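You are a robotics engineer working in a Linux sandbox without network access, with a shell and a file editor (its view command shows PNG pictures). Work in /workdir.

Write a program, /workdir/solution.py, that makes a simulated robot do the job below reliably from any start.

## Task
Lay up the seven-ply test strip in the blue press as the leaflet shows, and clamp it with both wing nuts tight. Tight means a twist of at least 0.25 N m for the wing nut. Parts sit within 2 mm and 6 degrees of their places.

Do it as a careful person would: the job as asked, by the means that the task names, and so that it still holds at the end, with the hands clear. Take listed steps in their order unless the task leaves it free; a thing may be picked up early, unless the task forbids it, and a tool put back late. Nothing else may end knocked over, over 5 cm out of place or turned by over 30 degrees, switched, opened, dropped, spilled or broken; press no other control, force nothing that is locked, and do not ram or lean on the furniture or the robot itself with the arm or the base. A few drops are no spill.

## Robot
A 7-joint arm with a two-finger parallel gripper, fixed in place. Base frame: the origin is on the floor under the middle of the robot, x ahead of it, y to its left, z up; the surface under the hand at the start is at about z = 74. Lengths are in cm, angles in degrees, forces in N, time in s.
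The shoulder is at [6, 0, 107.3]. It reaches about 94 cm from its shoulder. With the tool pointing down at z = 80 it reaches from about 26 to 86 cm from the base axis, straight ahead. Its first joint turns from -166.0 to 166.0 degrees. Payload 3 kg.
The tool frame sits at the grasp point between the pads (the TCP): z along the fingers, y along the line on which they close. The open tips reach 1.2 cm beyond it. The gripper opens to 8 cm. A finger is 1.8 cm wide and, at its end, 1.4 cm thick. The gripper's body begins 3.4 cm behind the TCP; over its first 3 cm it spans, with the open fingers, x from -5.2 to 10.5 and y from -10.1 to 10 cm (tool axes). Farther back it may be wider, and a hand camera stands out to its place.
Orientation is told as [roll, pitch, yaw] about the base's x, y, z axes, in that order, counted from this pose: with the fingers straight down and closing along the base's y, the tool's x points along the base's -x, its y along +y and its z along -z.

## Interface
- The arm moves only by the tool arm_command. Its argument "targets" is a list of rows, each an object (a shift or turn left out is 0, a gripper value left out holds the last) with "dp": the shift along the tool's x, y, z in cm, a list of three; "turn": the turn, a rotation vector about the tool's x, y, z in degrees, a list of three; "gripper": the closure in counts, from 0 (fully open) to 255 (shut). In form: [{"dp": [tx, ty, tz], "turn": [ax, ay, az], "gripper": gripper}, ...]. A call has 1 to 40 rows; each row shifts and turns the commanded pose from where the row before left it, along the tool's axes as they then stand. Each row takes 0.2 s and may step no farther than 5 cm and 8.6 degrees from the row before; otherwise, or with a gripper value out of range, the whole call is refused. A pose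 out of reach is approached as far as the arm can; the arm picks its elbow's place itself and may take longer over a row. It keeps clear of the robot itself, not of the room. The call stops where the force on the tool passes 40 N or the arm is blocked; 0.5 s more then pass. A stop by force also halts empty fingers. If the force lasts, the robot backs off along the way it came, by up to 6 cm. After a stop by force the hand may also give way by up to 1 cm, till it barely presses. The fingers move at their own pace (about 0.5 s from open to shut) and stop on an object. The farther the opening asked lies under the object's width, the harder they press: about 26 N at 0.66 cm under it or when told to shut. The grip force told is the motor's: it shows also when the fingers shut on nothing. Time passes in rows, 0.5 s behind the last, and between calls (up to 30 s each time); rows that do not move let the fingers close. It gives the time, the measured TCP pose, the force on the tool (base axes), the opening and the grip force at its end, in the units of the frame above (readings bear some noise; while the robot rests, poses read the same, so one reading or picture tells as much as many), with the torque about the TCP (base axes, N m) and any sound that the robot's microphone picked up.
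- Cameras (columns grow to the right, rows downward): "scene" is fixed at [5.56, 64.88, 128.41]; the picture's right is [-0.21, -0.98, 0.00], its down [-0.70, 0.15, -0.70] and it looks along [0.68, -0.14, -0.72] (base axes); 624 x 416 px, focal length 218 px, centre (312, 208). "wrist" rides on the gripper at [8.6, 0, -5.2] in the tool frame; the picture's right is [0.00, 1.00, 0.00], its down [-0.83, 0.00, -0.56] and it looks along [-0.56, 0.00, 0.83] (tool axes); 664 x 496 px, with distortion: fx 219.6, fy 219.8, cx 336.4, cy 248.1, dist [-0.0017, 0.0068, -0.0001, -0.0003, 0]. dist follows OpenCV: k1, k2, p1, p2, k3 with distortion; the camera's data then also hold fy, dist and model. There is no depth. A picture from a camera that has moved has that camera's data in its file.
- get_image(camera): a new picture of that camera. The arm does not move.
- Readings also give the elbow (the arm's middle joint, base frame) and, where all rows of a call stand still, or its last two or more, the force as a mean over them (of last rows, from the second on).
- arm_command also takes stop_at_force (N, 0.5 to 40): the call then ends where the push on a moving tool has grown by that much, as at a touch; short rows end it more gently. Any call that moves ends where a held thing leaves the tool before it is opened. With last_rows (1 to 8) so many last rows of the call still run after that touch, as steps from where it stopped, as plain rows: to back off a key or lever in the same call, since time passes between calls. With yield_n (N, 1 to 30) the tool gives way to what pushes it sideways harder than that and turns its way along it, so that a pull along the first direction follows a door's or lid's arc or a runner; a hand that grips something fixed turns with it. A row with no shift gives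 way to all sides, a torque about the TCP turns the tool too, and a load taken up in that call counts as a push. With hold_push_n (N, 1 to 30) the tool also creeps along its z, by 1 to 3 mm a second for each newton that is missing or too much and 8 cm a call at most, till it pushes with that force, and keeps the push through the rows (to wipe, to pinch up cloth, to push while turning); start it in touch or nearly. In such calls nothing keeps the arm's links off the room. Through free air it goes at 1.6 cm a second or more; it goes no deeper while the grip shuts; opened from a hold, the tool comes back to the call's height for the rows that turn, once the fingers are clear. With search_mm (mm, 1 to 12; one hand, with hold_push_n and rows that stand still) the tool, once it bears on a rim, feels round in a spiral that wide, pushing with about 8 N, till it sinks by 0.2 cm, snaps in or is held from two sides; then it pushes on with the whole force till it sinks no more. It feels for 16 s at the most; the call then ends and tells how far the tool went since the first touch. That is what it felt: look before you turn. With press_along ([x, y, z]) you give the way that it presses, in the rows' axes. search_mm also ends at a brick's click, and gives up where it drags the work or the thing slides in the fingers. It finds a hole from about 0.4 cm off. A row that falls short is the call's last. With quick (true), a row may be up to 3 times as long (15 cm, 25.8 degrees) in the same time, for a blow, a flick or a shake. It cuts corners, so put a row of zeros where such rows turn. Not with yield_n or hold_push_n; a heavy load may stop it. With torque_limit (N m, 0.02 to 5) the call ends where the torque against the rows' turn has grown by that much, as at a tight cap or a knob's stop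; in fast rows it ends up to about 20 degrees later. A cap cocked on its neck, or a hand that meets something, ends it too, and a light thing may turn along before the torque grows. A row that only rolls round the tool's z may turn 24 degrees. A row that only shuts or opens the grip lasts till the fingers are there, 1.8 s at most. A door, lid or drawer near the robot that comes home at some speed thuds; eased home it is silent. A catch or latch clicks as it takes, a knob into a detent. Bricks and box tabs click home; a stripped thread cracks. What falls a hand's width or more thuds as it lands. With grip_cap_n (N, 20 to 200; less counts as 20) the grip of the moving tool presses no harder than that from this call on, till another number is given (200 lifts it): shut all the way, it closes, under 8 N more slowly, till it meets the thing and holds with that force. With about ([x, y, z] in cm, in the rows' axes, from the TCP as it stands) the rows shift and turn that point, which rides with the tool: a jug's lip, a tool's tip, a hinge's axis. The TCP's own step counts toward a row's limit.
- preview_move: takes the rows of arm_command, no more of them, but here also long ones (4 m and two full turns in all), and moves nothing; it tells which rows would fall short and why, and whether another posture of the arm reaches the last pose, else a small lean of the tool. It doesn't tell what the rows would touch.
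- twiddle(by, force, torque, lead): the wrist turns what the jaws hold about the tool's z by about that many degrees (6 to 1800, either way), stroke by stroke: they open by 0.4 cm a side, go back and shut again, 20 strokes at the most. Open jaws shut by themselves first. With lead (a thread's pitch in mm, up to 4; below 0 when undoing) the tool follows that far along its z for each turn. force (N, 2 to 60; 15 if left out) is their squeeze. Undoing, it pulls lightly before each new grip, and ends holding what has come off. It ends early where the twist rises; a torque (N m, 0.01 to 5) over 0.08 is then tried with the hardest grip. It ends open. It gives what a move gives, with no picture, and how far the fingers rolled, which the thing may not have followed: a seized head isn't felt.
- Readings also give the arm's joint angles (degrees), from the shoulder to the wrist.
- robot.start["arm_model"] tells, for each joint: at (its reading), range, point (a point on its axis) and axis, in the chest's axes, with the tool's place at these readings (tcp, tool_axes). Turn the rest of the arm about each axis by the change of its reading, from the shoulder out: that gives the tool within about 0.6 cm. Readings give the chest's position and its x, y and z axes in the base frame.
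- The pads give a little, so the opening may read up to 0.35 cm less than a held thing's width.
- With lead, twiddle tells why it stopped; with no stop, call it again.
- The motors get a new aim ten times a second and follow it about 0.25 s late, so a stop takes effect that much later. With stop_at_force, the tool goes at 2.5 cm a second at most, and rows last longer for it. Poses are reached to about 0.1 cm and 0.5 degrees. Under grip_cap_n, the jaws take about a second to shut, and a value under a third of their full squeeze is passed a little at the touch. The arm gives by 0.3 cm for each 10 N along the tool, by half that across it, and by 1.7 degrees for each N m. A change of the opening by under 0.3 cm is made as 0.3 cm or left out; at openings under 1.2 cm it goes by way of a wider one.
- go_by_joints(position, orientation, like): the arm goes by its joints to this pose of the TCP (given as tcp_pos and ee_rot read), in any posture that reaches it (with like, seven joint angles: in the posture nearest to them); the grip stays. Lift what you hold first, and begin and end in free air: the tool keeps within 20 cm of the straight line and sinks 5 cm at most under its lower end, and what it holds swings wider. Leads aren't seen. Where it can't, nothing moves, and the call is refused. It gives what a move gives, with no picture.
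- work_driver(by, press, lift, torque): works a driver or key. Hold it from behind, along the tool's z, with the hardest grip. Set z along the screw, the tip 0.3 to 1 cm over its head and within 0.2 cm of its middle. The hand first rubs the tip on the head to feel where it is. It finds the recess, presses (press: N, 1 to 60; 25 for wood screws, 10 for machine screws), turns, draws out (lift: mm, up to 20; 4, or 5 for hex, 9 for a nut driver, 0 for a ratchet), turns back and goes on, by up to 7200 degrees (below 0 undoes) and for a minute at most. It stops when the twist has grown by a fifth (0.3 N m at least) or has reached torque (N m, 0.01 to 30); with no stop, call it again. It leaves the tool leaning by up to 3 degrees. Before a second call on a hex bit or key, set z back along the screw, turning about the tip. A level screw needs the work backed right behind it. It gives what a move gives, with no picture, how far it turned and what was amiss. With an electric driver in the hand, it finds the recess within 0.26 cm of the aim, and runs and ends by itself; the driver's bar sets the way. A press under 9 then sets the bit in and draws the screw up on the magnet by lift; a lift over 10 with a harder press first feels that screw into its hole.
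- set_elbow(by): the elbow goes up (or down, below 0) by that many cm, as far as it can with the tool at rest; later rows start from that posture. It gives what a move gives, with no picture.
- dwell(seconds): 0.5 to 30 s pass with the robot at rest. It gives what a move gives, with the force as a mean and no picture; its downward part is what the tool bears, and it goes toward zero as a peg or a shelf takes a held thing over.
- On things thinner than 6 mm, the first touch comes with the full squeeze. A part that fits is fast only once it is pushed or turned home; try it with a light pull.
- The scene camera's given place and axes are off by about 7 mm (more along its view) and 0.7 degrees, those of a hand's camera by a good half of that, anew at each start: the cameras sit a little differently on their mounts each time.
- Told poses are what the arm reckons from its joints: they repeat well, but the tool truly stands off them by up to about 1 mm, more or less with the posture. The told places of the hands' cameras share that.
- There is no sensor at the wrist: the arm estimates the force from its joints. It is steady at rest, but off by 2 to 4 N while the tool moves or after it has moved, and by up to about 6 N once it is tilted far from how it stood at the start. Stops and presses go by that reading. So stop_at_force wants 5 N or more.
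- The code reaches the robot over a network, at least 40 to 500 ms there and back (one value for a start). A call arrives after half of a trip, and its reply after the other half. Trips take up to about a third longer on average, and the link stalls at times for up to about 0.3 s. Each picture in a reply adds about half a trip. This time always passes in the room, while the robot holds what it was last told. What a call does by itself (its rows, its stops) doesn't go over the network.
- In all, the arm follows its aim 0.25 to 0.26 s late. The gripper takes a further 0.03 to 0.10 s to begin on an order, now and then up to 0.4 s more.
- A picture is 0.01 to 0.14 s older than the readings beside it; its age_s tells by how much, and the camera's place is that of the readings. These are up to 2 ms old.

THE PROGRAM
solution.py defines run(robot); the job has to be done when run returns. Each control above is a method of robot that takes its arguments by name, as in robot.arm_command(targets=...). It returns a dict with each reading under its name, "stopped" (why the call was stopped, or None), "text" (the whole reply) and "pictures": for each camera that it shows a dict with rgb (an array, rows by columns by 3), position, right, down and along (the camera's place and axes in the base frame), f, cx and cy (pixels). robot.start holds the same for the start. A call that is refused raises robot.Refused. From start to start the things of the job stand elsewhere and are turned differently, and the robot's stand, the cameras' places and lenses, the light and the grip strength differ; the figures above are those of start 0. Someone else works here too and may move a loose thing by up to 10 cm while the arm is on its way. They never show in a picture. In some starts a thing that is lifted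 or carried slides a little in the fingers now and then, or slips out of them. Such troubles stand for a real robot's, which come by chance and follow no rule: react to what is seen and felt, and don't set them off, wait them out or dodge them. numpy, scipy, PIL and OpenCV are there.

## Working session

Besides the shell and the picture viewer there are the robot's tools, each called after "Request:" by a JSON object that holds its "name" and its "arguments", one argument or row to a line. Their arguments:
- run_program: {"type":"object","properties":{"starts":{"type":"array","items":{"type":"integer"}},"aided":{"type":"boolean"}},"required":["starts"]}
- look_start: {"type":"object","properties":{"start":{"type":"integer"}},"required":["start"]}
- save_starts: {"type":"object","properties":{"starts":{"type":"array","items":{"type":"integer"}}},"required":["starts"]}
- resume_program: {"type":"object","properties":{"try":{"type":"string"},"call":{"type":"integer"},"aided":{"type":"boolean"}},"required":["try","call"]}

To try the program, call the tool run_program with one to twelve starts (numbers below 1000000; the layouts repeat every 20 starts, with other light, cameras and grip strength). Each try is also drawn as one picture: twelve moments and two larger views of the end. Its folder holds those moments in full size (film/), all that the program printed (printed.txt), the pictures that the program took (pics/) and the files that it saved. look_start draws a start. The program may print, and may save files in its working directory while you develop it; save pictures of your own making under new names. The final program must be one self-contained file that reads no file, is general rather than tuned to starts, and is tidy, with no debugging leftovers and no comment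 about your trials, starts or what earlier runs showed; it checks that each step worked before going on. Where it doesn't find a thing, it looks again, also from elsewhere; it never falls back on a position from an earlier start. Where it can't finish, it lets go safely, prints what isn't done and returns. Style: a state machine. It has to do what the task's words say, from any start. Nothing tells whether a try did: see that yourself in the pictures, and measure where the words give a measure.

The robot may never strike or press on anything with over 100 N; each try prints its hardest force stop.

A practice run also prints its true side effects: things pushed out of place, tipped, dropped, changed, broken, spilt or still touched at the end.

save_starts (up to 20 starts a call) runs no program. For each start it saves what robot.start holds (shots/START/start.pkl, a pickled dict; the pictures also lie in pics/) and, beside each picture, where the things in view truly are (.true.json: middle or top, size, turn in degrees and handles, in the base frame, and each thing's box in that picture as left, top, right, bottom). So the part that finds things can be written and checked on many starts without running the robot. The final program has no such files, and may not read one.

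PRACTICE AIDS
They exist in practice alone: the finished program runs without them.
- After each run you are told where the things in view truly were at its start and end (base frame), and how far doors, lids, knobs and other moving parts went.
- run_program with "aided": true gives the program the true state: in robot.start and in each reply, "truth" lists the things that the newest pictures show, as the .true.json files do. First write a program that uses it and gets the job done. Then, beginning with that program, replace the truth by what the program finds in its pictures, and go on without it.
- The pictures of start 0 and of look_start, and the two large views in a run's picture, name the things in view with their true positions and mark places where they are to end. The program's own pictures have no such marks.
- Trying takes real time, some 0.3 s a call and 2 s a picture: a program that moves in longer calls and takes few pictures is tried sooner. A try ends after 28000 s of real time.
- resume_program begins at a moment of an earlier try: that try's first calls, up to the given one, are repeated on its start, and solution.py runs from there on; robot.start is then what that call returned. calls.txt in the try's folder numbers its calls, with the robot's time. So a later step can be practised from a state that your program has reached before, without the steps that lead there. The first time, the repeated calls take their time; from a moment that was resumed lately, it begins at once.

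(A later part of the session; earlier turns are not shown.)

```bash
cd /workdir && cat src/f_job.py
```

```text
# ---------------------------------------------------------------- the job

SETBACKS, STROKES = 14, 70  # the most setbacks in one step, and the most strokes for both nuts
AWKWARD = 20  # a part whose best grip costs more than this is first slid to a better place
SURE = 0.78  # the score from which a find is noted at once
EMPTY = 0.12  # fingers that shut farther than this hold nothing
ENTRY = 0.4  # how far short of its place a crossband is lowered
TWIST, GIVE = 0.55, 1.7  # the twist that a nut is brought to (N m), and the wrist's give for each N m
# Fingers that stand FORK apart meet a nut's wings at CONTACT degrees from their line; a stroke begins PLAY before.
FORK, CONTACT, PLAY = 3.2, 32, 33


class Job:
    """The state machine: each state is a method that returns the next one."""

    def __init__(self, robot):
        self.robot, self.arm = robot, Arm(robot)
        self.bench = Bench(self.arm.shoulder)
        self.planner = Planner(self.arm, self.bench)
        self.steps, self.views = recipe(), []
        self.part = self.grip = self.goal = self.slide = None
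        self.holding = self.refuted = False
        self.leads, self.spoilt = [], []
        self.setbacks = self.refusals = self.firm = self.strokes = 0
        self.nut = None

    def run(self):
        state = self.survey
        state = self.__dict__.pop('resume', state)  #D
        while state:
            self.mark(state)  #D
            try:
                state = state()
            except (Trouble, ValueError, self.robot.Refused) as trouble:
                log('TROUBLE', trouble)  #D
                print('Setback: %s.' % trouble)
                self.setbacks += 1
                if state in (self.give_up, self.finish):
                    return
                state = self.recover if self.setbacks <= SETBACKS else self.give_up

    @property
    def step(self):
        return self.steps[min(len(self.bench.laid), len(self.steps) - 1)]

    @property
    def held(self):
        """The held part's pose in the tool frame."""
        return inv(self.grip.hold)

    @property
    def cruise(self):
        """The height at which the tool travels; the long beam may dip, so it is carried higher."""
        return CRUISE + 4 * (self.holding and self.part.kind is BEAM)

    @property
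    def butting(self):
        """The way in which the step's crossband is slid home."""
        return np.sign(self.step.x) * self.bench.press.pose[:3, 0]

    # -- getting about

    def reach(self, target):
        """Go to a pose through free air; tells whether there was a way."""
        goal = None if target is None else self.arm.solve(target)
        load = apply(self.held, np.vstack(solids(self.part.kind))) if self.holding else np.zeros((1, 3))
        obstacles = self.bench.obstacles(self.part if self.holding else None)
        way = goal is not None and self.planner.way(goal, obstacles, load)
        for joints in way or ():
            self.arm.swing(joints)
        return bool(way)

    def travel(self, target):
        if not self.reach(target):
            raise Trouble('there is no clear way')

    def rise(self):
        arm, height = self.arm, self.cruise
        if arm.aim[2, 3] < height - 0.5:
            high = arm.over(arm.aim, height)
            arm.move(hover(arm.aim, min(arm.aim[2, 3] + 1.2, height)),
                     hover(arm.aim, height) if high is None else high, step=2.2)

    def look_from(self, target):
        """A picture from this pose; none where the arm cannot go."""
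        arm, obstacles = self.arm, self.bench.obstacles()
        joints = arm.solve(target)
        clear = (joints is not None and obstacles.room(target, 8) > 1.5
                 and obstacles.gap(arm.forearm(joints), FOREARM) > 0.5)
        return [arm.look()] if clear and self.reach(target) else []

    def look_round(self, place, height):
        """Pictures of a place from several sides, leaning where it is far, near or hemmed in."""
        arm, views = self.arm, []
        azimuth = heading(place - arm.shoulder)
        for yaw in np.array((-80, 0, 80) if arm.joints[6] > -45 else (80, 0, -80)) + (0, 30, -30)[self.setbacks % 3]:
            for inward, lean in ((0, 0), (4, 10), (-6, -10), (9, 20), (-12, -15), (15, 25)):
                spot = shift(*place[:2], TABLE + height) @ turn(z=azimuth) @ shift(-inward) @ turn(y=-lean)
                seen = self.look_from(spot @ tool_turn(yaw=yaw))
                views += seen
                if seen:
                    break
        return views

    # -- states: finding out where things are

    def survey(self):
        """Sweep the bench from above until the press is found."""
        arm, bench = self.arm, self.bench
        arm.open_to(8)
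        sweep = (-35, -6, 23, 52, 80)
        for azimuths in (sweep[::-1] if arm.joints[0] > 23 else sweep, (105, 60, 15, -30, -60, -90)):
            for azimuth in azimuths:
                self.views += self.look_from(arm.polar(azimuth, 55, TABLE + 29) @ tool_turn(pitch=18))
            arm.eye.balance(self.views)
            found = bench.spot(self.views, [PRESS])
            if found:
                bench.press = press = found[0]
                if press.pose[:2, 1] @ (press.pose[:2, 3] - arm.shoulder[:2]) > 0:
                    press.pose = press.pose @ turn(z=180)
                bench.leaflet = spot_leaflet(self.views, press)
                bench.note(bench.spot(self.views, (FACE, CORE, BAND, PLATE, BEAM)), SURE)
                return self.calibrate
        raise Trouble('the press is not in sight')

    def calibrate(self):
        """Look at the press from all round, to learn both its place and the camera's true seat."""
        bench, press, close = self.bench, self.bench.press, []
        for x, y, height, pitch, yaw in ((-9, 0, 12, 0, 180), (7, 0, 17, 0, 180), (-9, -2, 19, 12, -90),
                                         (9, -2, 19, 12, -90), (0, 4, 13, -25, -90), (9, 0, 12, 0, 0),
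                                         (-7, 0, 17, 0, 0)):
            close += self.look_from(press.pose @ shift(x, y, height) @ tool_turn(0, pitch, yaw))
        marks = [press] + bench.waiting
        for thing in marks:
            thing.pose = level(thing.pose, TABLE + thing.kind.top)
        refine(marks, self.views + close, ON_BENCH, eye=self.arm.eye)
        log('seat', twist_of(self.arm.eye.seat), 'press', twist_of(press.pose), press.dbg)  #D
        bench.waiting = [thing for thing in bench.waiting if thing.confirmed]
        refine([press], close, ON_BENCH, (3, 2, 2))
        log('press', twist_of(press.pose), press.dbg)  #D
        if press.score < 0.5:
            raise Trouble('the press cannot be measured')
        press.pose = level(press.pose, TABLE + PRESS.top)
        self.views += close
        bench.leaflet = spot_leaflet(self.views, press) or bench.leaflet
        log('leaflet', bench.leaflet and (twist_of(inv(press.pose) @ bench.leaflet.pose), bench.leaflet.dbg))  #D
        return self.sound_bed

    def probe(self, tools, opening=0.0):
        """Bring the fingers over the handiest of these poses in the press; gives that pose."""
        arm, obstacles = self.arm, self.bench.obstacles()
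        ways = [(abs(joints[6] - arm.joints[6]), tool) for tool in tools for joints in [arm.posture(tool, obstacles)]
                if joints is not None and obstacles.gap(apply(tool, BODY)) > 0.4]
        if not ways:
            raise Trouble('the press is out of reach')
        tool = min(ways, key=lambda way: way[0])[1]
        self.travel(arm.over(tool))
        if abs(arm.opening - opening) > 0.1:
            arm.open_to(opening)
        arm.move(hover(tool, self.bench.press.pose[2, 3] + GUIDE_TOP + 3.2))
        return tool

    def sound(self, x, height):
        """Touch what lies in the press; tells by how much it stands over this height."""
        arm = self.arm
        tool = self.probe([self.bench.press.pose @ shift(x, 0, height + 1.2) @ tool_turn(yaw=yaw) for yaw in (0, 180)])
        if arm.glide(shift(z=0.7) @ tool, step=0.4, stop_at_force=9):
            arm.glide(shift(z=-0.8) @ tool, step=0.06, stop_at_force=7)
        error = arm.tool[2, 3] - tool[2, 3]
        log('sound', round(error, 2))  #D
        self.rise()
        return error

    def sound_bed(self):
        """Touch the empty press bed to learn its height."""
        error = self.sound(0, 0)
        if abs(error) > 0.4:
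            raise Trouble('the press bed is not where it was seen')
        self.bench.press.pose = shift(z=error) @ self.bench.press.pose
        return self.gauge

    def gauge(self):
        """Touch the guides from between them, across the press and along it, to learn where its middle is."""
        arm, press = self.arm, self.bench.press
        for axis, place, play in ((1, (GUIDES_X[0], 0), 1.32), (0, (0, GUIDE_Y), 1.9)):
            tool = self.probe([press.pose @ turn(z=flip) @ shift(*place, 2.6) @ DOWN for flip in (0, 180)])
            way, touches = press.pose[:3, axis], []
            arm.lower(tool, 9)
            for side in (way, -way):
                arm.move(shift(*(side * (play - 0.6))) @ tool)
                arm.glide(shift(*(side * (play + 0.6))) @ tool, step=0.06, stop_at_force=7)
                touches.append((arm.tool - tool)[:3, 3] @ way)
            arm.move(tool)
            self.rise()
            log('gauge', axis, np.mean(touches).round(3), (np.ptp(touches) / 2).round(3))  #D
            if abs(np.ptp(touches) / 2 - play) < 0.12:
                press.pose = shift(*(np.mean(touches) * way)) @ press.pose
        return self.take_stock

    def scan(self, fallen):
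        """Look from more places while any part is missing; gives the finds, of which only the sure ones are noted."""
        arm, bench, finds = self.arm, self.bench, []
        middle = heading(bench.press.pose[:3, 3] - arm.shoulder)
        for azimuth, radius in ((32, 70), (48, 62), (-32, 70), (0, 62), (20, 38), (-20, 38), (65, 55), (-50, 55)):
            if bench.missing():
                place = arm.polar(middle + azimuth, radius, TABLE + 23)
                views = self.look_from(place @ tool_turn(pitch=12))
                if fallen:
                    views += self.look_from(place @ tool_turn(yaw=90))
                finds += bench.spot(views, bench.missing(), fallen=fallen)
                bench.note(finds, SURE)
                self.views += views
        return finds

    def take_stock(self):
        """Find all parts anew, now that the camera's seat is known."""
        bench = self.bench
        bench.waiting = []
        finds = bench.spot(self.views, bench.missing())
        bench.note(finds, SURE)
        bench.note(finds + self.scan(fallen=False))
        bench.note(filter(bench.bears_washer, bench.spot(self.views, [BOARD])))
        bench.furnish()
        log('stock', [(t.kind.name[:5], t.middle.round(1).tolist()) for t in bench.waiting])  #D
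        return self.choose

    def search(self):
        """Look round the places where something went amiss, then all over, until no part is missing."""
        bench, finds = self.bench, []
        self.arm.open_to(8)
        for place in self.leads:
            views = self.look_round(place, 18)
            near = [thing for thing in bench.waiting if thing.kind is not BOARD and norm(thing.middle - place) < 16]
            doubtful = [thing for thing in near if not remeasure(thing, views, ON_BENCH).confirmed]
            bench.waiting = [thing for thing in bench.waiting if thing not in doubtful]
            if bench.missing():
                finds += bench.spot(views, bench.missing(), place, fallen=True)
                bench.note(finds, SURE)
            bench.waiting += [thing for thing in doubtful if thing is not self.part and thing.kind in bench.missing()]
            if not bench.missing():
                break
        self.leads = []
        if self.setbacks % 3:
            bench.note(finds)
        if self.step.kind in bench.missing():
            bench.note(finds + self.scan(fallen=True))
        return self.choose

    # -- states: taking a part

    def agenda(self):
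        """The parts to deal with next: what fell into the press, nuts that the beam would hem in, the step's own."""
        bench, kind = self.bench, self.step.kind
        parts = [thing for thing in bench.waiting if thing.astray and bench.in_press(thing)]
        if parts:
            return sorted(parts, key=lambda thing: -thing.middle[2])
        if kind is BEAM:
            parts = [thing for thing in bench.waiting if thing.kind is NUT and bench.from_studs(thing.middle) < 13
                      and not thing.shifted]
        return parts + sorted((thing for thing in bench.waiting if thing.kind is kind),
                              key=lambda thing: (not thing.astray, tilt(thing.pose) > 20, norm(thing.middle[:2])))

    def choose(self):
        """Pick the part to take next, and a grip for it."""
        if len(self.bench.laid) == len(self.steps):
            return self.tighten
        if self.setbacks > SETBACKS:
            return self.give_up
        if self.step.kind is NUT and STOP: return None  #D
        for self.part in self.agenda():
            if self.seated() and self.part.kind in (BEAM, WASHER, NUT):
                return self.tick_off
            if self.seated() and not self.refuted:
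                return self.inspect
            if self.seated() and self.part.kind is BAND and self.step.x < 0 and not self.refusals:
                return self.close_up
            if self.part.kind is NUT and not self.part.examined:
                return self.examine
            if self.part.astray and self.part.kind is not NUT:
                self.flatten()
            self.grip, cost = self.planner.best_grip(self.part, self.step, self.spoilt)
            self.slide = self.planner.sliding(self.part, self.step, cost) if cost > AWKWARD + self.setbacks else None
            if self.slide:
                return self.drag
            if self.grip:
                return self.approach
        raise Trouble('no %s can be taken' % self.step.kind.name)

    def drag(self):
        """Bear on the part with the shut fingers and slide it toward where it can be taken."""
        arm, part, (tool, end) = self.arm, self.part, self.slide
        self.travel(arm.over(tool))
        arm.open_to(8)
        planned = part.pose
        self.locate([arm.look()], ON_BENCH, (8, 6, 4, 3, 2, 2))
        if differs(planned, part.pose, 0.5, 4):
            return self.choose
        arm.open_to(0)
        arm.move(shift(z=1.0) @ tool)
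        arm.glide(shift(z=-0.5) @ tool, step=0.1, stop_at_force=7)
        arm.glide(end @ inv(tool) @ arm.aim, step=0.3, hold_push_n=8 if part.kind in (PLATE, BEAM) else 5,
                  press_along=(-arm.aim[2, :3]).tolist())
        self.leads = [apply(end @ inv(tool), part.middle)]
        self.bench.waiting.remove(part)
        self.setbacks += 1
        self.rise()
        return self.search

    def examine(self):
< truncated lines 311-374 >
... Grip(inv(held), self.grip.opening, arm.opening + 0.12)
        self.holding, self.refuted, self.refusals = True, False, 0
        self.rise()
        return self.carry

    def measure_held(self):
        """Check that the part is still held, and see how far it has slid between the pads."""
        arm, kind = self.arm, self.part.kind
        if arm.opening < EMPTY or abs(arm.opening - self.grip.width) > 0.6:
            raise Trouble('the %s has slipped' % kind.name)
        seen = fit_held(Thing(kind, arm.tool @ self.held), arm.look())
        change = twist_of(inv(arm.tool) @ seen.pose @ self.grip.hold)
        log('in hand', change, round(seen.score, 2), getattr(seen, 'dbg', ''))  #D
        if seen.confirmed:
            change[[1, 3, 5]] *= kind is NUT
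            self.grip = self.grip._replace(hold=self.grip.hold @ inv(pose_of(change)))

    def carry(self):
        """Bring the part over its seat, or over a place aside if it cannot be seated as it is held."""
        planner, part = self.planner, self.part
        if part.kind in (BEAM, NUT):
            self.measure_held()
        for _ in range(3):
            seat = planner.seating(part, self.step, self.grip)
            hopeless = seat is None or self.refusals >= (1 if part.kind in (PLATE, BEAM) else 3)
            aside = planner.parking(part, self.grip, self.refusals // 2) if hopeless else None
            self.goal = seat if aside is None else aside
            if self.goal is None:
                raise Trouble('there is no place for the %s' % part.kind.name)
            hold = self.grip.hold
            self.travel(self.arm.over(self.goal @ hold, self.cruise))
            self.measure_held()
            if not differs(hold, self.grip.hold, 0.25, 8 if part.kind is NUT else 3):
                break
        if aside is not None:
            return self.park
        return {BEAM: self.mount, WASHER: self.mount, NUT: self.start_thread}.get(part.kind, self.lay)

    # -- states: putting it down

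    def park(self):
        arm, part = self.arm, self.part
        tool = letting_go(part.kind, self.goal, self.held)
        arm.move(shift(z=2) @ tool)
        arm.lower(shift(z=-0.35) @ tool, 7, steps=10)
        part.pose, part.examined, part.shifted = arm.tool @ self.held, False, True
        self.setbacks += 1
        self.let_go()
        if part.kind is not NUT:
            part.pose = level(self.goal, TABLE + BEAM.top) if part.kind is BEAM else self.goal
        return self.choose

    def let_go(self):
        self.arm.open_to(self.grip.width + 1.0)
        self.holding = False
        self.rise()

    def lay(self):
        """Lower a ply or the plate between the guides and let it go just over the stack."""
        arm, step = self.arm, self.step
        tool = letting_go(step.kind, self.goal, self.held)
        if step.kind is BAND:
            tool = shift(*(-ENTRY * self.butting)) @ tool
            if step.x < 0:
                tool = hover(tool, max(tool[2, 3], (self.goal @ self.grip.hold)[2, 3] + BAND.size[2] + 0.15))
        above = shift(z=GUIDE_TOP + 0.5 - step.base) @ tool
        arm.move(above)
        arm.settle(above, 0.06, 0.4 if step.kind is BAND else 0.15)
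        arm.lower(tool, 12)
        log('let go', twist_of(inv(self.bench.press.pose) @ arm.tool @ self.held))  #D
        if arm.tool[2, 3] > tool[2, 3] + 0.2:
            raise Trouble('the %s does not go in' % step.name)
        return self.butt if step.kind is BAND else self.release

    def butt(self):
        """Let a crossband down onto the stack and slide it up to the stop or its neighbour."""
        arm = self.arm
        if self.step.x < 0:
            arm.glide(shift(*(2 * ENTRY * self.butting)) @ arm.aim, step=0.1, stop_at_force=7)
            log('at stop', twist_of(inv(self.bench.press.pose) @ arm.tool @ self.held))  #D
        arm.open_to(self.grip.width + 0.4)
        self.holding = False
        low = squared(arm.aim)
        low = hover(low, self.goal[2, 3] - BAND.size[2] + 0.1 + tip_depth(low))
        if differs(arm.aim, low, 0.05, 1.0):
            arm.move(low)
        self.slide_home(self.butting)
        log('butted', twist_of(inv(self.bench.press.pose) @ arm.tool @ self.held))  #D
        return self.release

    def slide_home(self, way):
        arm = self.arm
        arm.open_to(0)
        if abs(arm.opening - BAND.size[1]) < 0.4:
            arm.glide(shift(*(2 * ENTRY * way)) @ arm.aim, step=0.1, stop_at_force=8)

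    def close_up(self):
        """A ply's last crossband rides on the middle one if that has strayed, so slide that one home again."""
        arm, opening = self.arm, BAND.size[1] + 1.0
        self.refusals += 1
        place = self.bench.laid[-1].pose @ shift(z=1.3 - BAND.size[2])
        arm.lower(self.probe([place @ tool_turn(yaw=yaw) for yaw in (0, 180)], opening), 9)
        self.slide_home(-self.butting)
        log('closed up', twist_of(inv(self.bench.press.pose) @ arm.tool @ DOWN))  #D
        arm.open_to(opening)
        self.rise()
        return self.inspect

    def over_stud(self):
        """Bring the part's hole onto the tip of the stud, feeling for it if need be; gives the final tool pose."""
        arm, step = self.arm, self.step
        tool = letting_go(step.kind, self.goal, self.held)
        above = shift(z=STUD_TOP + 0.5 - step.base) @ self.goal @ self.grip.hold
        arm.move(above)
        arm.settle(above, 0.04, 0.12 if step.kind is BEAM else 1.0)
        return tool

    def mount(self):
        """Slide the beam or a washer down over the studs."""
        arm, tool = self.arm, self.over_stud()
        for _ in range(2):
            arm.glide(hover(arm.aim, tool[2, 3]), step=0.4, stop_at_force=9)
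            if arm.tool[2, 3] > tool[2, 3] + 0.3:
                arm.feel()
        log('let go', twist_of(inv(self.bench.press.pose) @ arm.tool @ self.held))  #D
        if arm.tool[2, 3] > tool[2, 3] + 0.3:
            raise Trouble('the %s does not go over the stud' % self.step.name)
        return self.release

    def start_thread(self):
        """Set the nut on the stud's tip, turn it under a light push, and try it with a light pull."""
        arm, nut, stud = self.arm, self.part, self.planner.seat(self.step)
        self.over_stud()
        if arm.glide(shift(z=-1.3) @ arm.aim, step=0.1, stop_at_force=7):
            raise Trouble('the nut has missed the stud')
        log('touch', twist_of(inv(stud) @ arm.tool @ self.held))  #D
        if self.refusals:
            arm.feel()
        arm.glide(*(screwed(arm.aim, stud, angle) for angle in np.arange(7.5, 271, 7.5)), hold_push_n=5)
        log('first', twist_of(inv(stud) @ arm.tool @ self.held))  #D
        yaw, height = heading((arm.tool @ self.held)[:3, 0]), arm.tool[2, 3]
        arm.glide(shift(z=0.7) @ arm.aim, step=0.07, stop_at_force=16)
        if arm.tool[2, 3] > height + 0.4 and arm.reply['wrist_force'][2] > -7:
            raise Trouble('the thread has not caught')
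        log('pulled', twist_of(inv(stud) @ arm.tool @ self.held))  #D
        nut.pose = shift(*stud[:2, 3], self.bench.press.pose[2, 3] + STUD_TOP - 0.75 * PITCH) @ turn(z=yaw)
        self.let_go()
        return self.tick_off

    def release(self):
        self.part.pose, self.part.astray = self.goal, True
        self.let_go()
        return self.inspect

    def seated(self):
        """Whether the part looks to be in the step's place."""
        kind = self.step.kind
        if self.part.kind is not kind:
            return False
        offset = inv(self.planner.seat(self.step)) @ self.part.pose
        if kind is NUT:
            return self.part.examined and norm(offset[:2, 3]) < 0.3 and abs(offset[2, 3]) < 1.1 and tilt(offset) < 6
        askew = 0 if kind is WASHER else abs((heading(offset[:3, 0]) + 90) % 180 - 90)
        heights = apply(offset, outline(kind)[0] * (1, 1, 0))[:, 2]
        return norm(offset[:2, 3]) < 0.5 and abs(heights).max() < 0.5 and askew < 3

    def inspect(self):
        """Look whether a part is on its stud, or feel whether it lies flat on the stack; a crossband at its joint."""
        step = self.step
        if step.kind in (BEAM, WASHER):
            seen = remeasure(self.part, [self.arm.look()], ON_BENCH * (0.2, 0.2, 3, 3, 3, 0.2), (5, 4, 3, 2, 2))
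            log('placed', step.name, twist_of(inv(self.goal) @ seen.pose), seen.dbg)  #D
            self.part.pose = seen.pose
            self.refuted = seen.score < 0.5 or not self.seated()
        else:
            x = step.x + 2.3 * (step.kind is BAND and step.x < 1)
            self.refuted = abs(self.sound(x, step.base + step.kind.size[2])) > 0.17
        if self.refuted:
            raise Trouble('the %s does not lie right' % step.name)
        return self.tick_off

    def tick_off(self):
        self.bench.waiting.remove(self.part)
        self.part.examined = False
        if self.part.kind is not NUT:
            self.part.pose = self.planner.seat(self.step)
        self.bench.laid.append(self.part)
        self.part, self.spoilt, self.setbacks, self.refuted = None, [], 0, False
        return self.choose

    # -- states: clamping

    def straddle(self, nut):
        """The pose in which the fingers stand beside a threaded nut's wings, and how far the wrist can turn on."""
        tools = [nut.pose @ shift(z=1.9) @ tool_turn(yaw=yaw + CONTACT + PLAY) for yaw in (90, 270)]
        ways = [(115 - joints[6], tool) for tool in tools
                for joints in [self.arm.posture(tool, self.bench.obstacles())] if joints is not None]
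        if not ways:
            raise Trouble('a nut is out of reach')
        return max(ways, key=lambda way: way[0])

    def bears_twist(self, nut):
        """Push on by small steps; the twist shows both in the torque and in how far the wrist gives."""
        arm = self.arm
        for _ in range(8):
            arm.glide(screwed(arm.aim, nut.pose, 2.5))
            torque, give = arm.reply['wrist_torque'][2], twist_of(inv(arm.tool) @ arm.aim)[5]
            log('proof', torque, round(give / 1.7, 2))  #D
            nut.twist = (torque + give / GIVE) / 2
            if nut.twist > TWIST:
                return True
        return False

    def drive(self, nut, angle, pace):
        """Turn a threaded nut with the fingers' sides; tells how far it went and whether it resisted."""
        arm = self.arm
        self.travel(arm.over(self.straddle(nut)[1]))
        if abs(arm.opening - FORK) > 0.2:
            arm.open_to(FORK)
        if not nut.examined:
            seen = remeasure(nut, [arm.look()], (0.05, 0.05, 0.1, 0.5, 0.5, 15))
            log('threaded', twist_of(inv(nut.pose) @ seen.pose), seen.score)  #D
            if seen.confirmed:
                nut.pose = nut.pose @ turn(z=twist_of(inv(nut.pose) @ seen.pose)[5])
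        room, tool = self.straddle(nut)
        if differs(arm.aim, arm.over(tool), 0.5, 20):
            self.travel(arm.over(tool))
        nut.examined = arm.glide(hover(tool, tool[2, 3] + 2.2), tool, step=1.0, stop_at_force=12)
        if not nut.examined:
            raise Trouble('the fingers have landed on a wing')
        sweep = min(angle + PLAY, room)
        stops = [screwed(tool, nut.pose, sweep * share) for share in (0.5, 1)]
        resisted = not arm.glide(*stops, swing=pace, torque_limit=TWIST + 0.1) and self.bears_twist(nut)
        turned = max(0, (heading(tool[:3, 0]) - heading(arm.tool[:3, 0]) + 30) % 360 - 30 - PLAY)
        nut.pose = screwed(nut.pose, nut.pose, turned)
        log('stroke', round(turned), arm.reply['wrist_torque'][2], resisted, nut.pose[2, 3] - self.bench.press.pose[2, 3])  #D
        eased = arm.aim @ turn(z=-12)
        arm.move(eased, hover(eased, CRUISE))
        return turned, resisted

    def tighten(self):
        """Bring the two nuts down by turns, so that the beam stays level, until neither will go farther."""
        nuts = self.bench.laid[-2:]
        nut = self.nut = nuts[self.nut is nuts[0]]
        height = nut.pose[2, 3] - self.planner.seat(self.step)[2, 3]
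        self.strokes += 1
        if self.strokes > STROKES:
            return self.give_up
        if height < -0.6:
            return self.lose_nut
        turned, resisted = self.drive(nut, 180, 8) if height > 0.2 else self.drive(nut, 110, 3.6)
        if resisted and height > 0.5:
            raise Trouble('a nut jams on its stud')
        self.firm = self.firm + 1 if resisted and turned < 20 else 0
        if self.firm < 2:
            return self.tighten
        print('Done: the strip is clamped, with twists of %.2f and %.2f N m.' % (nuts[0].twist, nuts[1].twist))
        return self.finish

    def lose_nut(self):
        """A nut that turns without end is not on its stud: its step is to be done again."""
        place = self.bench.laid.index(self.nut)
        self.steps.append(self.steps.pop(place))
        self.leads, self.strokes = [self.bench.laid.pop(place).middle], 0
        return self.search

    # -- states: setbacks and the end

    def recover(self):
        """Draw back; go on with a part that is still held, else look for it."""
        arm, part = self.arm, self.part
        if not self.bench.homes:
            self.bench, self.views = Bench(arm.shoulder), []
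            self.planner.bench = self.bench
            return self.survey
        arm.read(self.robot.dwell(seconds=0.5))
        if self.holding and arm.opening > EMPTY:
            self.grip = self.grip._replace(width=arm.opening + 0.12)
            self.refusals += 1
            self.rise()
            return self.carry
        if self.holding:
            here, there = arm.tool[:3, 3], part.middle
            way = norm(here[:2] - there[:2])
            self.leads = list(np.linspace(here, there, int(way / 18) + 1 + (way > 8)))
        elif part:
            self.leads = [part.middle]
        self.holding = False
        if part in self.bench.waiting:
            self.bench.waiting.remove(part)
        self.rise()
        return self.search

    def give_up(self):
        """Tell what is left to do, and put down what is held."""
        arm, left = self.arm, [step.name for step in self.steps[len(self.bench.laid):]]
        print('Not done: %s.' % ', '.join(left + ['tightening the nuts']))
        if self.holding:
            with suppress(Trouble, self.robot.Refused):
                self.rise()
                goal = self.planner.parking(self.part, self.grip)
                self.travel(None if goal is None else arm.over(goal @ self.grip.hold, self.cruise))
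            for height in np.linspace(arm.aim[2, 3], TABLE + 1.2, 6)[1:]:
                if not arm.glide(hover(arm.aim, height), step=0.2, stop_at_force=8):
                    break
            self.let_go()
        return self.finish

    def finish(self):
        """Take the hand well clear of the work."""
        arm = self.arm
        self.rise()
        arm.open_to(8)
        arm.move(shift(z=8) @ arm.aim)
        return None


def run(robot):
    Job(robot).run()
```

```bash
cd /workdir && sed -n 308,378p src/f_job.py; cat src/c_arm.py
```

```text
        return self.search

    def examine(self):
        """Find out from close by how a nut lies."""
        self.arm.open_to(8)
        nut = fit_nut(self.look_round(self.part.middle, 12.5), self.part.middle)
        log('nut', twist_of(nut.pose), 'tilt', tilt(nut.pose), nut.middle, nut.score)  #D
        if not nut.confirmed:
            raise Trouble('the nut is not where it was')
        self.part.pose, self.part.examined = nut.pose, True
        return self.choose

    def approach(self):
        """Go over the part, and measure it from there and from closer by."""
        arm, part, planned = self.arm, self.part, self.part.pose
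        self.travel(arm.over(part.pose @ self.grip.hold))
        arm.open_to(self.grip.opening)
        views = [arm.look()]
        score = self.locate(views, ON_BENCH * (1, 1, 5, 3, 3, 1), (8, 6, 4, 3, 2, 2))
        if differs(planned, part.pose, 0.8, 8):
            return self.choose
        arm.move(shift(z=3.5) @ part.pose @ self.grip.hold)
        loss = score - self.locate(views + [arm.look()], ANYHOW, (5, 3, 2, 2))
        if part.kind.size[0] > 10 and loss > 0.13 + 0.04 * self.setbacks:  # moved along its length, it still half fits
            raise Trouble('the %s has been moved' % part.kind.name)
        return self.grasp

    def locate(self, views, freedom, reaches):
        """Correct the part's pose from the pictures, and tell the score."""
        part = self.part
        seen = remeasure(part, views, (0.15, 0.15, 0.15, 1, 1, 1) if part.kind is NUT else freedom, reaches)
        log('locate', twist_of(seen.pose), seen.score, getattr(seen, 'dbg', ''))  #D
        sure = seen.confirmed and (part.kind is not BAND or seen.score > 0.85)  # its grain can pass for its end
        if not sure and not (part.astray and seen.score > 0.5):
            raise Trouble('the %s is not where it was' % part.kind.name)
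        part.pose = seen.pose
        self.flatten()
        return seen.score

    def flatten(self):
        """Take a nearly flat part to lie flat, on the bench or the stack if it is about that high; none is sunk."""
        part = self.part
        height, thickness = part.pose[2, 3], part.kind.size[2] * (part.kind is not NUT)
        if tilt(part.pose) < (8 if part.kind is NUT else 2):
            usual = TABLE + thickness, self.bench.press.pose[2, 3] + self.step.base + thickness
            likeliest = usual[self.bench.in_press(part)]
            part.pose = level(part.pose, likeliest if abs(height - likeliest) < 0.2 else height)
        if part.kind is not NUT:
            sole = apply(part.pose, lattice([0], (-0.5, 0.5), [-1]) * part.kind.size)
            part.pose = shift(z=max(0, TABLE - sole[:, 2].min())) @ part.pose

    def grasp(self):
        arm, part = self.arm, self.part
        target = part.pose @ self.grip.hold
        floor = self.bench.press.pose[2, 3] - PRESS.top + 0.05
        target = hover(target, max(target[2, 3], floor + tip_depth(target, self.grip.opening)))
        self.spoilt.append(target)
        arm.lower(target, 9)
        if arm.tool[2, 3] > target[2, 3] + 0.2:
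            raise Trouble('something is in the way of the fingers')
        arm.open_to(0)
        if arm.opening < EMPTY or abs(arm.opening - self.grip.width + 0.12) > (0.8 if part.kind is NUT else 0.35):
            arm.open_to(self.grip.opening)
            raise Trouble('the grip missed the %s' % part.kind.name)
        held = inv(arm.tool) @ part.pose
        held[1, 3] = self.held[1, 3]
        self.grip = Grip(inv(held), self.grip.opening, arm.opening + 0.12)
        self.holding, self.refuted, self.refusals = True, False, 0
        self.rise()
        return self.carry

# ---------------------------------------------------------------- the arm

CRUISE = TABLE + 13.6  # the height at which the tool travels
STRETCH, FOREARM = 71.5, 7.8  # the wrist's longest way from the shoulder, and the forearm's radius


def hover(tool, height):
    return shift(z=height - tool[2, 3]) @ tool


def squared(tool):
    """The pose turned about its fingertips so that they close on a level line."""
    tips, closing = apply(tool, (0, 0, 1.2)), tool[:3, 1]
    return shift(*tips) @ turn(*np.degrees(np.cross(closing, closing * (1, 1, 0)))) @ shift(*-tips) @ tool


class Trouble(Exception):
    """A step did not go as it should."""


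class Arm:
    """The robot's controls, its kinematics and the pose that it was last told to take."""

    def __init__(self, robot):
        self.robot, self.eye = robot, Eye()
        model = robot.start['arm_model']
        chest = np.array(robot.start['chest position'], float)
        self.rest, self.limits = np.array(model['at'], float), np.array(model['range'], float)
        self.pivots = np.array(model['point'], float) + chest
        self.axes = np.array(model['axis'], float) / norm(model['axis'], axis=1, keepdims=True)
        self.rest_tool = shift(*(chest + model['tcp']))
        self.rest_tool[:3, :3] = Rotation.from_matrix(np.transpose(model['tool_axes'])).as_matrix()
        self.shoulder, self.wrist = self.pivots[0], apply(inv(self.rest_tool), self.pivots[5])
        self.read(robot.start)
        self.aim = self.tool

    def read(self, reply):
        self.reply = reply
        self.tool = shift(*reply['tcp_pos']) @ tool_turn(*reply['ee_rot'])
        self.joints = np.array(reply['joint angles'], float)
        self.opening, self.stopped = reply['gripper_width'], reply['stopped']

    def forward(self, joints):
        """The tool's pose, and each joint's pivot and axis."""
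        pose, pivots, axes = np.eye(4), [], []
        for pivot, axis, change in zip(self.pivots, self.axes, joints - self.rest):
            pivots.append(pose[:3, :3] @ pivot + pose[:3, 3])
            axes.append(pose[:3, :3] @ axis)
            link = turn(*(axis * change))
            link[:3, 3] = pivot - link[:3, :3] @ pivot
            pose = pose @ link
        return pose @ self.rest_tool, np.array(pivots), np.array(axes)

    def too_far(self, target):
        shoulder = apply(inv(target), self.shoulder)
        return np.hypot(norm(shoulder[:2]) - norm(self.wrist[:2]), shoulder[2] - self.wrist[2]) > STRETCH

    def solve(self, target, like=None):
        """Joint angles for a pose inside the limits, with the elbow up or like given ones; None if there are none."""
        if self.too_far(target):
            return None
        azimuth = heading(apply(target, (0, 0, self.wrist[2])) - self.shoulder)
        joints = np.array([azimuth, 15, 0, 115, 0, 55, azimuth - heading(target[:3, 1]) + 90] if like is None else like)
        free = [0, 1, 3, 4, 5, 6]
        for _ in range(40):
            tool, pivots, axes = self.forward(joints)
            error = np.r_[target[:3, 3] - tool[:3, 3], 30 * np.radians(twist_of(target @ inv(tool))[3:])]
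            if norm(error) < 0.02:
                joints[6] = (joints[6] + 225) % 360 - 225
                inside = (joints > self.limits[:, 0] + 2.5) & (joints < self.limits[:, 1] - 2.5)
                return joints if inside.all() and joints[3] > 40 else None
            slopes = np.vstack([np.cross(axes, tool[:3, 3] - pivots).T, 30 * axes.T])[:, free]
            step = np.degrees(np.linalg.solve(slopes.T @ slopes + 2 * np.eye(6), slopes.T @ error))
            joints[free] += step * min(1, 25 / abs(step).max())
        return None

    def forearm(self, joints):
        """The middles of balls that enclose the forearm and the wrist."""
        _, pivots, axes = self.forward(joints)
        line = np.linspace(pivots[3], pivots[5], 9)[3:]
        return np.vstack([line, line[-3:] + 8.5 * axes[5]])

    def over(self, tool, height=CRUISE):
        """The pose at cruising height over this one, or farther out where the arm would fold too far."""
        outward = tool[:2, 3] - self.shoulder[:2]
        for distance in (0, 3, 6, 9):
            high = hover(shift(*(outward / norm(outward) * distance)) @ tool, height)
            if self.solve(high) is not None:
                return high
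        return None

    def posture(self, tool, obstacles):
        """Joint angles for a pose that can be reached straight from above with the forearm clear; else None."""
        low = self.solve(tool)
        if low is None or obstacles.gap(self.forearm(low), FOREARM) < 0:
            return None
        high = self.over(tool)
        if high is None:
            return None
        path = np.linspace(low, self.solve(high), 17)
        singular = norm(path[:, [1, 5]], axis=1).min() < 4.5  # upper arm upright and wrist straight at once
        return low if np.ptp(path, axis=0).max() < 50 and not singular else None

    def polar(self, azimuth, radius, height):
        return shift(*self.shoulder[:2], height) @ turn(z=azimuth) @ shift(radius)

    def look(self):
        return View(self.eye, self.robot.get_image(camera='wrist')['pictures']['wrist'], self.tool, self.opening)

    def command(self, rows, target, **options):
        self.read(self.robot.arm_command(targets=rows, **options))
        self.aim = self.tool if self.stopped or 'hold_push_n' in options else target

    def check_arrival(self):
        """After a move through free air, go on from where the tool is if that is not where it was sent."""
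        if differs(self.aim, self.tool, 0.2, 1.2):
            self.aim = self.tool
        if self.stopped:
            raise Trouble('the move was stopped: %s' % self.stopped)

    def rows(self, targets, step=3.0, swing=8.0):
        """Rows that take the tool in straight lines through the targets; each makes good the rounding of the last."""
        rows, start, pose = [], self.aim, self.aim
        for target in targets:
            twist = twist_of(inv(start) @ target)
            count = int(max(1, np.ceil(norm(twist[:3]) / step), np.ceil(norm(twist[3:]) / swing - 0.01)))
            for k in range(1, count + 1):
                row = twist_of(inv(pose) @ start @ pose_of(twist * k / count))
                row = np.r_[row[:3].round(2), row[3:].round(1)]
                rows.append({'dp': row[:3].tolist(), 'turn': row[3:].tolist()})
                pose = pose @ pose_of(row)
            start = target
        return rows

    def glide(self, *targets, step=3.0, swing=8.0, **options):
        """Move in straight lines; tells whether the call ran to its end."""
        self.command(self.rows(targets, step, swing), targets[-1], **options)
        return not self.stopped

    def move(self, *targets, **options):
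        self.glide(*targets, **options)
        self.check_arrival()

    def lower(self, target, force, steps=4):
        """Go down to a pose, over the last bit in small steps, unless something is met."""
        stops = [shift(z=height) @ target for height in np.linspace(0.6, 0, steps + 1)]
        self.glide(*stops, step=0.6, stop_at_force=force)

    def swing(self, joints, splits=3):
        """Go to a posture by the joints; in halves if the robot finds the whole way too wide."""
        target = self.forward(joints)[0]
        angles = Rotation.from_matrix((target @ DOWN)[:3, :3]).as_euler('xyz', degrees=True)
        try:
            self.read(self.robot.go_by_joints(position=target[:3, 3].tolist(), orientation=angles.tolist(),
                                              like=joints.tolist()))
        except self.robot.Refused:
            if not splits:
                raise
            for stop in ((self.joints + joints) / 2, joints):
                self.swing(stop, splits - 1)
        self.aim = target
        self.check_arrival()

    def settle(self, target, slack=0.035, angle=0.15):
        """The arm ignores tiny steps, so come at the target anew until it reads right."""
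        for _ in range(5):
            error = inv(target) @ self.tool
            askew = norm(twist_of(target @ error @ inv(target))[3:] * (0.3, 0.3, 1)) > angle
            if not askew and apart(self.tool, target) <= slack:
                return
            self.move(shift(z=0.3) @ target @ turn(z=1.4 * askew), target)

    def feel(self):
        """Bear down lightly and feel round for a hole."""
        self.command([{}] * 3, self.aim, hold_push_n=8, search_mm=4, press_along=(-self.aim[2, :3]).tolist())

    def open_to(self, width):
        self.command([{'gripper': int(np.clip(255 * (1 - width / 8), 0, 255))}], self.aim)


# ---------------------------------------------------------------- keeping clear

# Points on the hand and its camera, too close together for a stud to pass between them.
BODY = np.vstack([lattice(np.linspace(-1.7, 1.7, 4), np.linspace(-9.9, 9.9, 23), [-3.4]),
                  lattice([-2.15, 2.15], np.linspace(-10.2, 10.2, 19), [-4.2, -6, -8, -10, -11.5, -13]),
                  lattice([-1, 0, 1], [-10.2, 10.2], [-4.2, -6, -8, -10, -18]),
                  lattice([-3.2, -4.2, -5.2], np.linspace(-2.7, 2.7, 6), [-4.5, -6.4, -8.5]),
                  lattice(np.linspace(4.5, 9.7, 6), np.linspace(-3, 3, 7), [-5.0]),
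                  lattice([6, 8.5, 10.8], np.linspace(-3, 3, 7), [-6.6, -8.5])]
                 + [circle(20) * 5.6 - (0, 0, back) for back in (12, 14, 16, 18, 20, 25, 30)])


@lru_cache(256)
def finger_points(opening):
    rings = [lattice(np.linspace(-half, half, 4), opening / 2 + np.linspace(inner, outer, 4), [z])
             for z, half, inner, outer in ((1.2, 0.9, 0, 1.4), (0.2, 0.9, 0, 1.45), (-0.8, 0.95, 0, 1.6),
                                           (-1.7, 1.0, 0.15, 2.1), (-2.6, 1.05, 0.3, 2.6))]
    return np.vstack(rings + [ring * (1, -1, 1) for ring in rings])


def tip_depth(tool, opening=0.0):
    """How far the lowest corner of the fingertips lies under the TCP."""
    return -(lattice((-0.9, 0.9), (-opening / 2, opening / 2), [1.2]) @ tool[2, :3]).min()


def post(pose, length, width, top=0.0):
    """A box that stands under the pose and reaches down through the bench."""
    return pose @ shift(z=top - 10), (length / 2, width / 2, 10)


class Obstacles:
    """The bench top and boxes on it."""

    def __init__(self, boxes=()):
        self.frames = np.array([inv(pose) for pose, _ in boxes]).reshape(-1, 4, 4)
        self.halves = np.array([half for _, half in boxes], float).reshape(-1, 3)

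    def distances(self, points, within):
        """Each point's distance from the nearest box; below zero inside one."""
        middle = points.mean(0)
        bounds = norm(np.maximum(abs(self.frames[:, :3] @ np.r_[middle, 1]) - self.halves, 0), axis=1)
        near = bounds < norm(points - middle, axis=1).max() + within
        frames = self.frames[near]
        beyond = abs(frames[:, :3, :3] @ points.T + frames[:, :3, 3:]) - self.halves[near, :, None]
        return (norm(np.maximum(beyond, 0), axis=1) + np.minimum(beyond.max(1), 0)).min(0, initial=within)

    def gap(self, points, radius=0.0):
        """The room round points, or round balls about them."""
        return min(self.distances(points, 5 + radius).min(), points[:, 2].min() - TABLE) - radius

    def heights(self, points):
        """The height of the highest thing that lies straight under each point."""
        local, up = self.frames[:, :3, :3] @ points.T + self.frames[:, :3, 3:], self.frames[:, :3, 2:3] + 1e-9
        entries, exits = np.sort([(local + side * self.halves[..., None]) / up for side in (1, -1)], 0)
        depths = entries.max(1)
        return np.where((0 < depths) & (depths < exits.min(1)), points[:, 2] - depths, TABLE).max(0, initial=TABLE)

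    def bedded(self, kind, pose):
        """The pose in which a flat part comes to rest from this one: its middle as low as its supports allow."""
        sole = apply(pose, lattice(np.linspace(-0.5, 0.5, 36), np.linspace(-0.5, 0.5, 21), [-1]) * kind.size)
        middle, supports = sole.mean(0), self.heights(sole + (0, 0, 0.4))
        plane = np.c_[(sole - middle)[:, :2], np.ones(len(sole))]
        along_x, along_y, height = linprog((0, 0, 1), -plane, -supports, bounds=(None, None)).x
        lean = turn(*np.degrees(np.arctan((along_y, -along_x))))
        return shift(*middle[:2], height) @ lean @ turn(z=heading(pose[:3, 0])) @ shift(z=kind.size[2])

    def room(self, tool, opening, lift=0.0):
        """The room round the hand, whose body is to keep a little farther off than its fingers."""
        return min(self.gap(apply(shift(z=lift) @ tool, finger_points(opening))), self.gap(apply(tool, BODY)) - 0.3)

    def grip_room(self, tool, opening, width):
        """The room for a grip, in which the fingertips may come close to what is under them."""
        if any(self.gap(apply(tool, finger_points(span))) < 0.02 for span in (opening, width - 0.1)):
            return -1.0
        return self.room(tool, opening, 0.45)
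```

```bash
cd /workdir && head -c 9000 runs/071_start475/log.txt | cut -c1-230 | grep -v -E '^   view' | sed -n 1,70p | tail -45
```

```text
  spot crossband 0.99 0.99 [ 11.22  71.56  75.78   0.    -0.   133.42]
  spot crossband 0.98 0.99 [ 17.75  65.2   75.75   0.    -0.   134.35]
  spot crossband 0.98 0.99 [ -0.24  59.8   75.76   0.    -0.   133.49]
  spot crossband 0.98 0.99 [ 12.8   47.1   75.65   0.    -0.   134.74]
  spot pressure plate 0.94 0.97 [ 26.59  30.01  74.29   0.02  -0.02 135.74]
  spot pressure plate 0.36 0.25 [18.84 42.21 74.82 -0.   -0.   55.1 ]
  spot pressure plate 0.34 0.29 [15.88 36.37 74.8   0.   -0.   76.91]
  spot clamp beam 0.90 0.90 [ 33.31  37.55  76.45  -0.03   0.01 133.83]
  spot clamp beam 0.38 0.38 [ 26.5   44.63  76.44   0.01   0.   133.82]
  spot clamp beam 0.34 0.31 [ 38.3   32.36  76.63  -0.01   0.   133.84]
== calibrate [0 laid] after call 11 t=12 cpu=16
   #12 go_ t=30 p=[46.91, 35.3, 87.09] r=[-0.1, 0.1, -45.1] F=[0.1, 0.0, 0.5] T=[-0.14, 0.16, -0.06] w=8.00 g=0  
   #13 pic
   #14 go_ t=31 p=[35.56, 46.63, 92.15] r=[-0.1, -0.1, -45.1] F=[0.4, 0.8, 0.8] T=[-0.21, 0.15, -0.12] w=8.00 g=0  
   #15 pic
   #16 go_ t=35 p=[48.33, 36.67, 94.1] r=[0.1, 11.8, 44.7] F=[0.8, -0.1, 0.0] T=[-0.01, 0.26, -0.04] w=8.00 g=0  
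   #17 pic
   #18 go_ t=36 p=[35.57, 49.49, 94.05] r=[0.0, 11.8, 44.7] F=[0.9, 0.7, -0.6] T=[-0.17, 0.21, -0.02] w=8.00 g=0  
   #19 pic
   #20 go_ t=39 p=[37.63, 38.88, 88.17] r=[-0.2, -25.2, 44.9] F=[-0.1, 1.5, -0.2] T=[-0.2, -0.03, -0.05] w=8.00 g=0  
   #21 pic
   #22 go_ t=43 p=[34.16, 48.06, 87.15] r=[0.0, 0.0, 134.8] F=[0.8, 0.1, 0.3] T=[-0.07, -0.13, -0.04] w=8.00 g=0  
   #23 pic
   #24 go_ t=46 p=[45.38, 36.83, 92.15] r=[0.0, -0.1, 134.8] F=[0.9, -0.1, 0.7] T=[-0.03, 0.06, -0.13] w=8.00 g=0  
   #25 pic
  seat [ 0.02  0.59 -0.63  0.12 -0.22 -0.05] press [ 41.22  41.47  75.75  -0.03  -0.03 135.02] [(240, 0.09), (259, 0.97), (240, 0.19), (381, 0.89), (0, 0)]
  press [ 41.25  41.44  75.71  -0.06  -0.04 135.02] [(180, 0.12), (208, 0.97), (180, 0.19), (248, 0.91), (0, 0)]
  leaflet guesses [(np.float32(0.97), [-3.0, -27.2]), (np.float32(0.96), [-2.7, -27.2]), (np.float32(0.94), [-3.5, -26.7])]
  leaflet (array([ -2.78, -27.18,  11.19, -59.8 ,  -0.08,   0.29]), [(68, 0.96), (277, 0.92), (80, 1.0), (0, 0), (0, 0)])
== sound_bed [0 laid] after call 25 t=46 cpu=25
   #26 go_ t=56 p=[41.26, 41.45, 87.6] r=[0.0, -0.1, 134.8] F=[-0.1, -0.9, 0.8] T=[0.04, 0.01, -0.2] w=8.00 g=0  
   #27 arm t=57 p=[41.26, 41.44, 87.6] r=[0.0, -0.1, 134.8] F=[-0.1, -0.8, 0.1] T=[0.04, -0.02, -0.24] w=0.00 g=22  mean force: [-0.09, -0.81, 0.33] | joints allow a turn about the tool's z of: [240.0, -160.0]
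   #28 arm t=58 p=[41.31, 41.43, 82.13] r=[0.0, -0.1, 134.8] F=[0.6, 1.1, 0.8] T=[-0.21, 0.24, 0.06] w=0.00 g=22  joints allow a turn about the tool's z of: [240.0, -160.0]
   #29 arm t=61 p=[41.29, 41.39, 77.69] r=[0.0, -0.1, 134.8] F=[0.2, 1.0, 1.2] T=[-0.12, 0.06, -0.12] w=0.00 g=22  joints allow a turn about the tool's z of: [240.0, -160.0]
   #30 arm t=65 p=[41.28, 41.4, 77.0] r=[0.0, -0.1, 134.8] F=[0.7, -0.3, 0.5] T=[-0.17, 0.2, 0.06] w=0.00 g=22 STOP stopped in row 18: the force on the tool changed by as much as was asked; the commanded pose now lies on the row's
  sound 0.0
   #31 arm t=67 p=[41.21, 41.39, 87.62] r=[0.0, -0.1, 134.8] F=[0.3, 0.3, -0.2] T=[-0.14, -0.03, -0.16] w=0.00 g=22  joints allow a turn about the tool's z of: [240.0, -160.0]
== gauge [0 laid] after call 31 t=67 cpu=25
   #32 go_ t=68 p=[38.78, 43.92, 87.65] r=[0.0, 0.0, 134.7] F=[0.6, 1.4, -0.4] T=[-0.24, 0.13, -0.18] w=0.00 g=21  
   #33 arm t=69 p=[38.81, 43.93, 82.06] r=[0.0, -0.1, 134.8] F=[0.1, 1.2, 1.1] T=[-0.27, -0.06, -0.03] w=0.00 g=22  joints allow a turn about the tool's z of: [240.0, -170.0]
   #34 arm t=71 p=[38.84, 43.92, 78.45] r=[0.0, -0.1, 134.8] F=[-0.6, 1.1, 1.7] T=[-0.14, 0.03, -0.02] w=0.00 g=22  joints allow a turn about the tool's z of: [240.0, -170.0]
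   #35 arm t=72 p=[38.29, 43.36, 78.44] r=[-0.1, -0.1, 134.8] F=[-0.3, 0.4, 0.2] T=[-0.18, 0.04, -0.09] w=0.00 g=22  joints allow a turn about the tool's z of: [240.0, -170.0]
   #36 arm t=76 p=[37.83, 42.98, 78.44] r=[0.0, -0.1, 134.8] F=[0.6, 1.3, -0.3] T=[-0.25, 0.04, -0.2] w=0.00 g=22 STOP stopped in row 16: the force on the tool changed by as much as was asked; the commanded pose now lies on the ro
   #37 arm t=77 p=[39.24, 44.34, 78.37] r=[0.1, -0.1, 135.3] F=[-0.1, 0.4, -0.2] T=[-0.28, -0.14, -0.21] w=0.00 g=22  joints allow a turn about the tool's z of: [240.0, -170.0]
   #38 arm t=80 p=[39.72, 44.81, 78.38] r=[0.0, -0.1, 135.3] F=[-0.9, -0.5, 1.1] T=[-0.23, -0.12, -0.2] w=0.00 g=22 STOP stopped in row 16: the force on the tool changed by as much as was asked; the commanded pose now lies on the 
```

```bash
cd /workdir && grep -n -E '^   #(3[8-9]|4[0-9]) |gauge|TROUBLE' runs/071_start475/log.txt | cut -c1-330 | sed -n 1,22p; sed -n 1,159p src/a_head.py | grep -n -i -E 'guide|stop|press' | head -30
```

```text
75:== gauge [0 laid] after call 31 t=67 cpu=25
82:   #38 arm t=80 p=[39.72, 44.81, 78.38] r=[0.0, -0.1, 135.3] F=[-0.9, -0.5, 1.1] T=[-0.23, -0.12, -0.2] w=0.00 g=22 STOP stopped in row 16: the force on the tool changed by as much as was asked; the commanded pose now lies on the row's line, as far along as the tool got joints allow a turn about the tool's z of: [240.0, -160.
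83:   #39 arm t=81 p=[38.8, 43.91, 78.42] r=[-0.1, -0.1, 134.8] F=[0.2, 0.4, -0.1] T=[-0.19, 0.12, -0.13] w=0.00 g=22  joints allow a turn about the tool's z of: [240.0, -170.0]
84:   #40 arm t=83 p=[38.74, 43.89, 87.52] r=[0.0, -0.1, 134.8] F=[0.3, -0.8, 0.9] T=[0.0, -0.04, 0.05] w=0.00 g=22  joints allow a turn about the tool's z of: [240.0, -160.0]
85:  gauge 1 0.009 1.315
86:   #41 go_ t=84 p=[39.11, 39.21, 87.59] r=[0.0, -0.1, 134.8] F=[-0.3, 1.3, 0.2] T=[-0.22, 0.01, -0.16] w=0.00 g=22  
87:   #42 arm t=85 p=[39.08, 39.26, 82.11] r=[0.0, -0.1, 134.8] F=[0.6, -0.4, 0.1] T=[0.0, 0.07, -0.08] w=0.00 g=22  joints allow a turn about the tool's z of: [240.0, -160.0]
88:   #43 arm t=88 p=[39.11, 39.27, 78.44] r=[0.0, -0.1, 134.8] F=[0.6, 0.2, 0.5] T=[-0.23, 0.02, 0.05] w=0.00 g=22  joints allow a turn about the tool's z of: [250.0, -170.0]
89:   #44 arm t=88 p=[38.55, 39.79, 78.5] r=[0.0, 0.1, 134.7] F=[1.5, -1.2, -0.4] T=[-0.01, 0.0, -0.02] w=0.00 g=0 STOP stopped in row 1: the force on the tool passed its limit at 40 N (the readings are from after the stop); the commanded pose is now the measured one joints allow a turn about the tool's z of: [240.0, -170.0] | s
90:  TROUBLE the move was stopped: stopped in row 1: the force on the tool passed its limit at 40 N (the readings are from after the stop); the commanded pose is now the measured one
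93:   #45 arm t=90 p=[38.53, 39.82, 78.5] r=[0.0, 0.1, 134.8] F=[0.8, -0.5, 0.0] T=[-0.06, -0.02, -0.02] w=8.00 g=0  mean force: [0.9, -0.69, 0.07] | joints allow a turn about the tool's z of: [240.0, -170.0] | stops so far: 1, the hardest at 40 N
94:   #46 go_ t=92 p=[15.55, 54.16, 102.99] r=[-0.3, 17.9, 80.0] F=[0.1, -0.6, 0.4] T=[-0.15, 0.07, 0.2] w=8.00 g=0  stops so far: 1, the hardest at 40 N
95:   #47 pic
97:   #48 go_ t=95 p=[39.82, 43.43, 103.05] r=[0.0, 17.9, 52.2] F=[2.0, 0.2, 0.3] T=[-0.06, 0.21, -0.09] w=8.00 g=0  stops so far: 1, the hardest at 40 N
98:   #49 pic
166:== gauge [0 laid] after call 75 t=152 cpu=48
176:  gauge 1 0.015 1.322
186:  gauge 0 -0.013 1.906
829:  TROUBLE the move was stopped: stopped in row 5: the held thing left the tool; the commanded pose is now the measured one
894:  TROUBLE the pressure plate does not lie right
1:"""Lay up a seven-ply test strip in the press and clamp it with two wing nuts.
6:from contextlib import suppress
23:PRESS = Kind('press', 1, (37.0, 10.0, 1.8), 1.8, (-0.5, -0.27, -0.34), (1.2, 0.24, 0.24))
27:PLATE = Kind('pressure plate', 1, (21.0, 5.2, 1.0), 1.0, (0.55, 0.0, -0.03), (0.8, 0.09, 0.11))
33:BLOCKS = (PRESS, FACE, CORE, BAND, PLATE, BEAM, BOARD)
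36:GUIDES_X, GUIDE_Y, GUIDE_TOP = (3.5, 9.8), 3.08, 3.05
129:    edges, bevel = [], 0.15 * (kind in (PRESS, BEAM))
```

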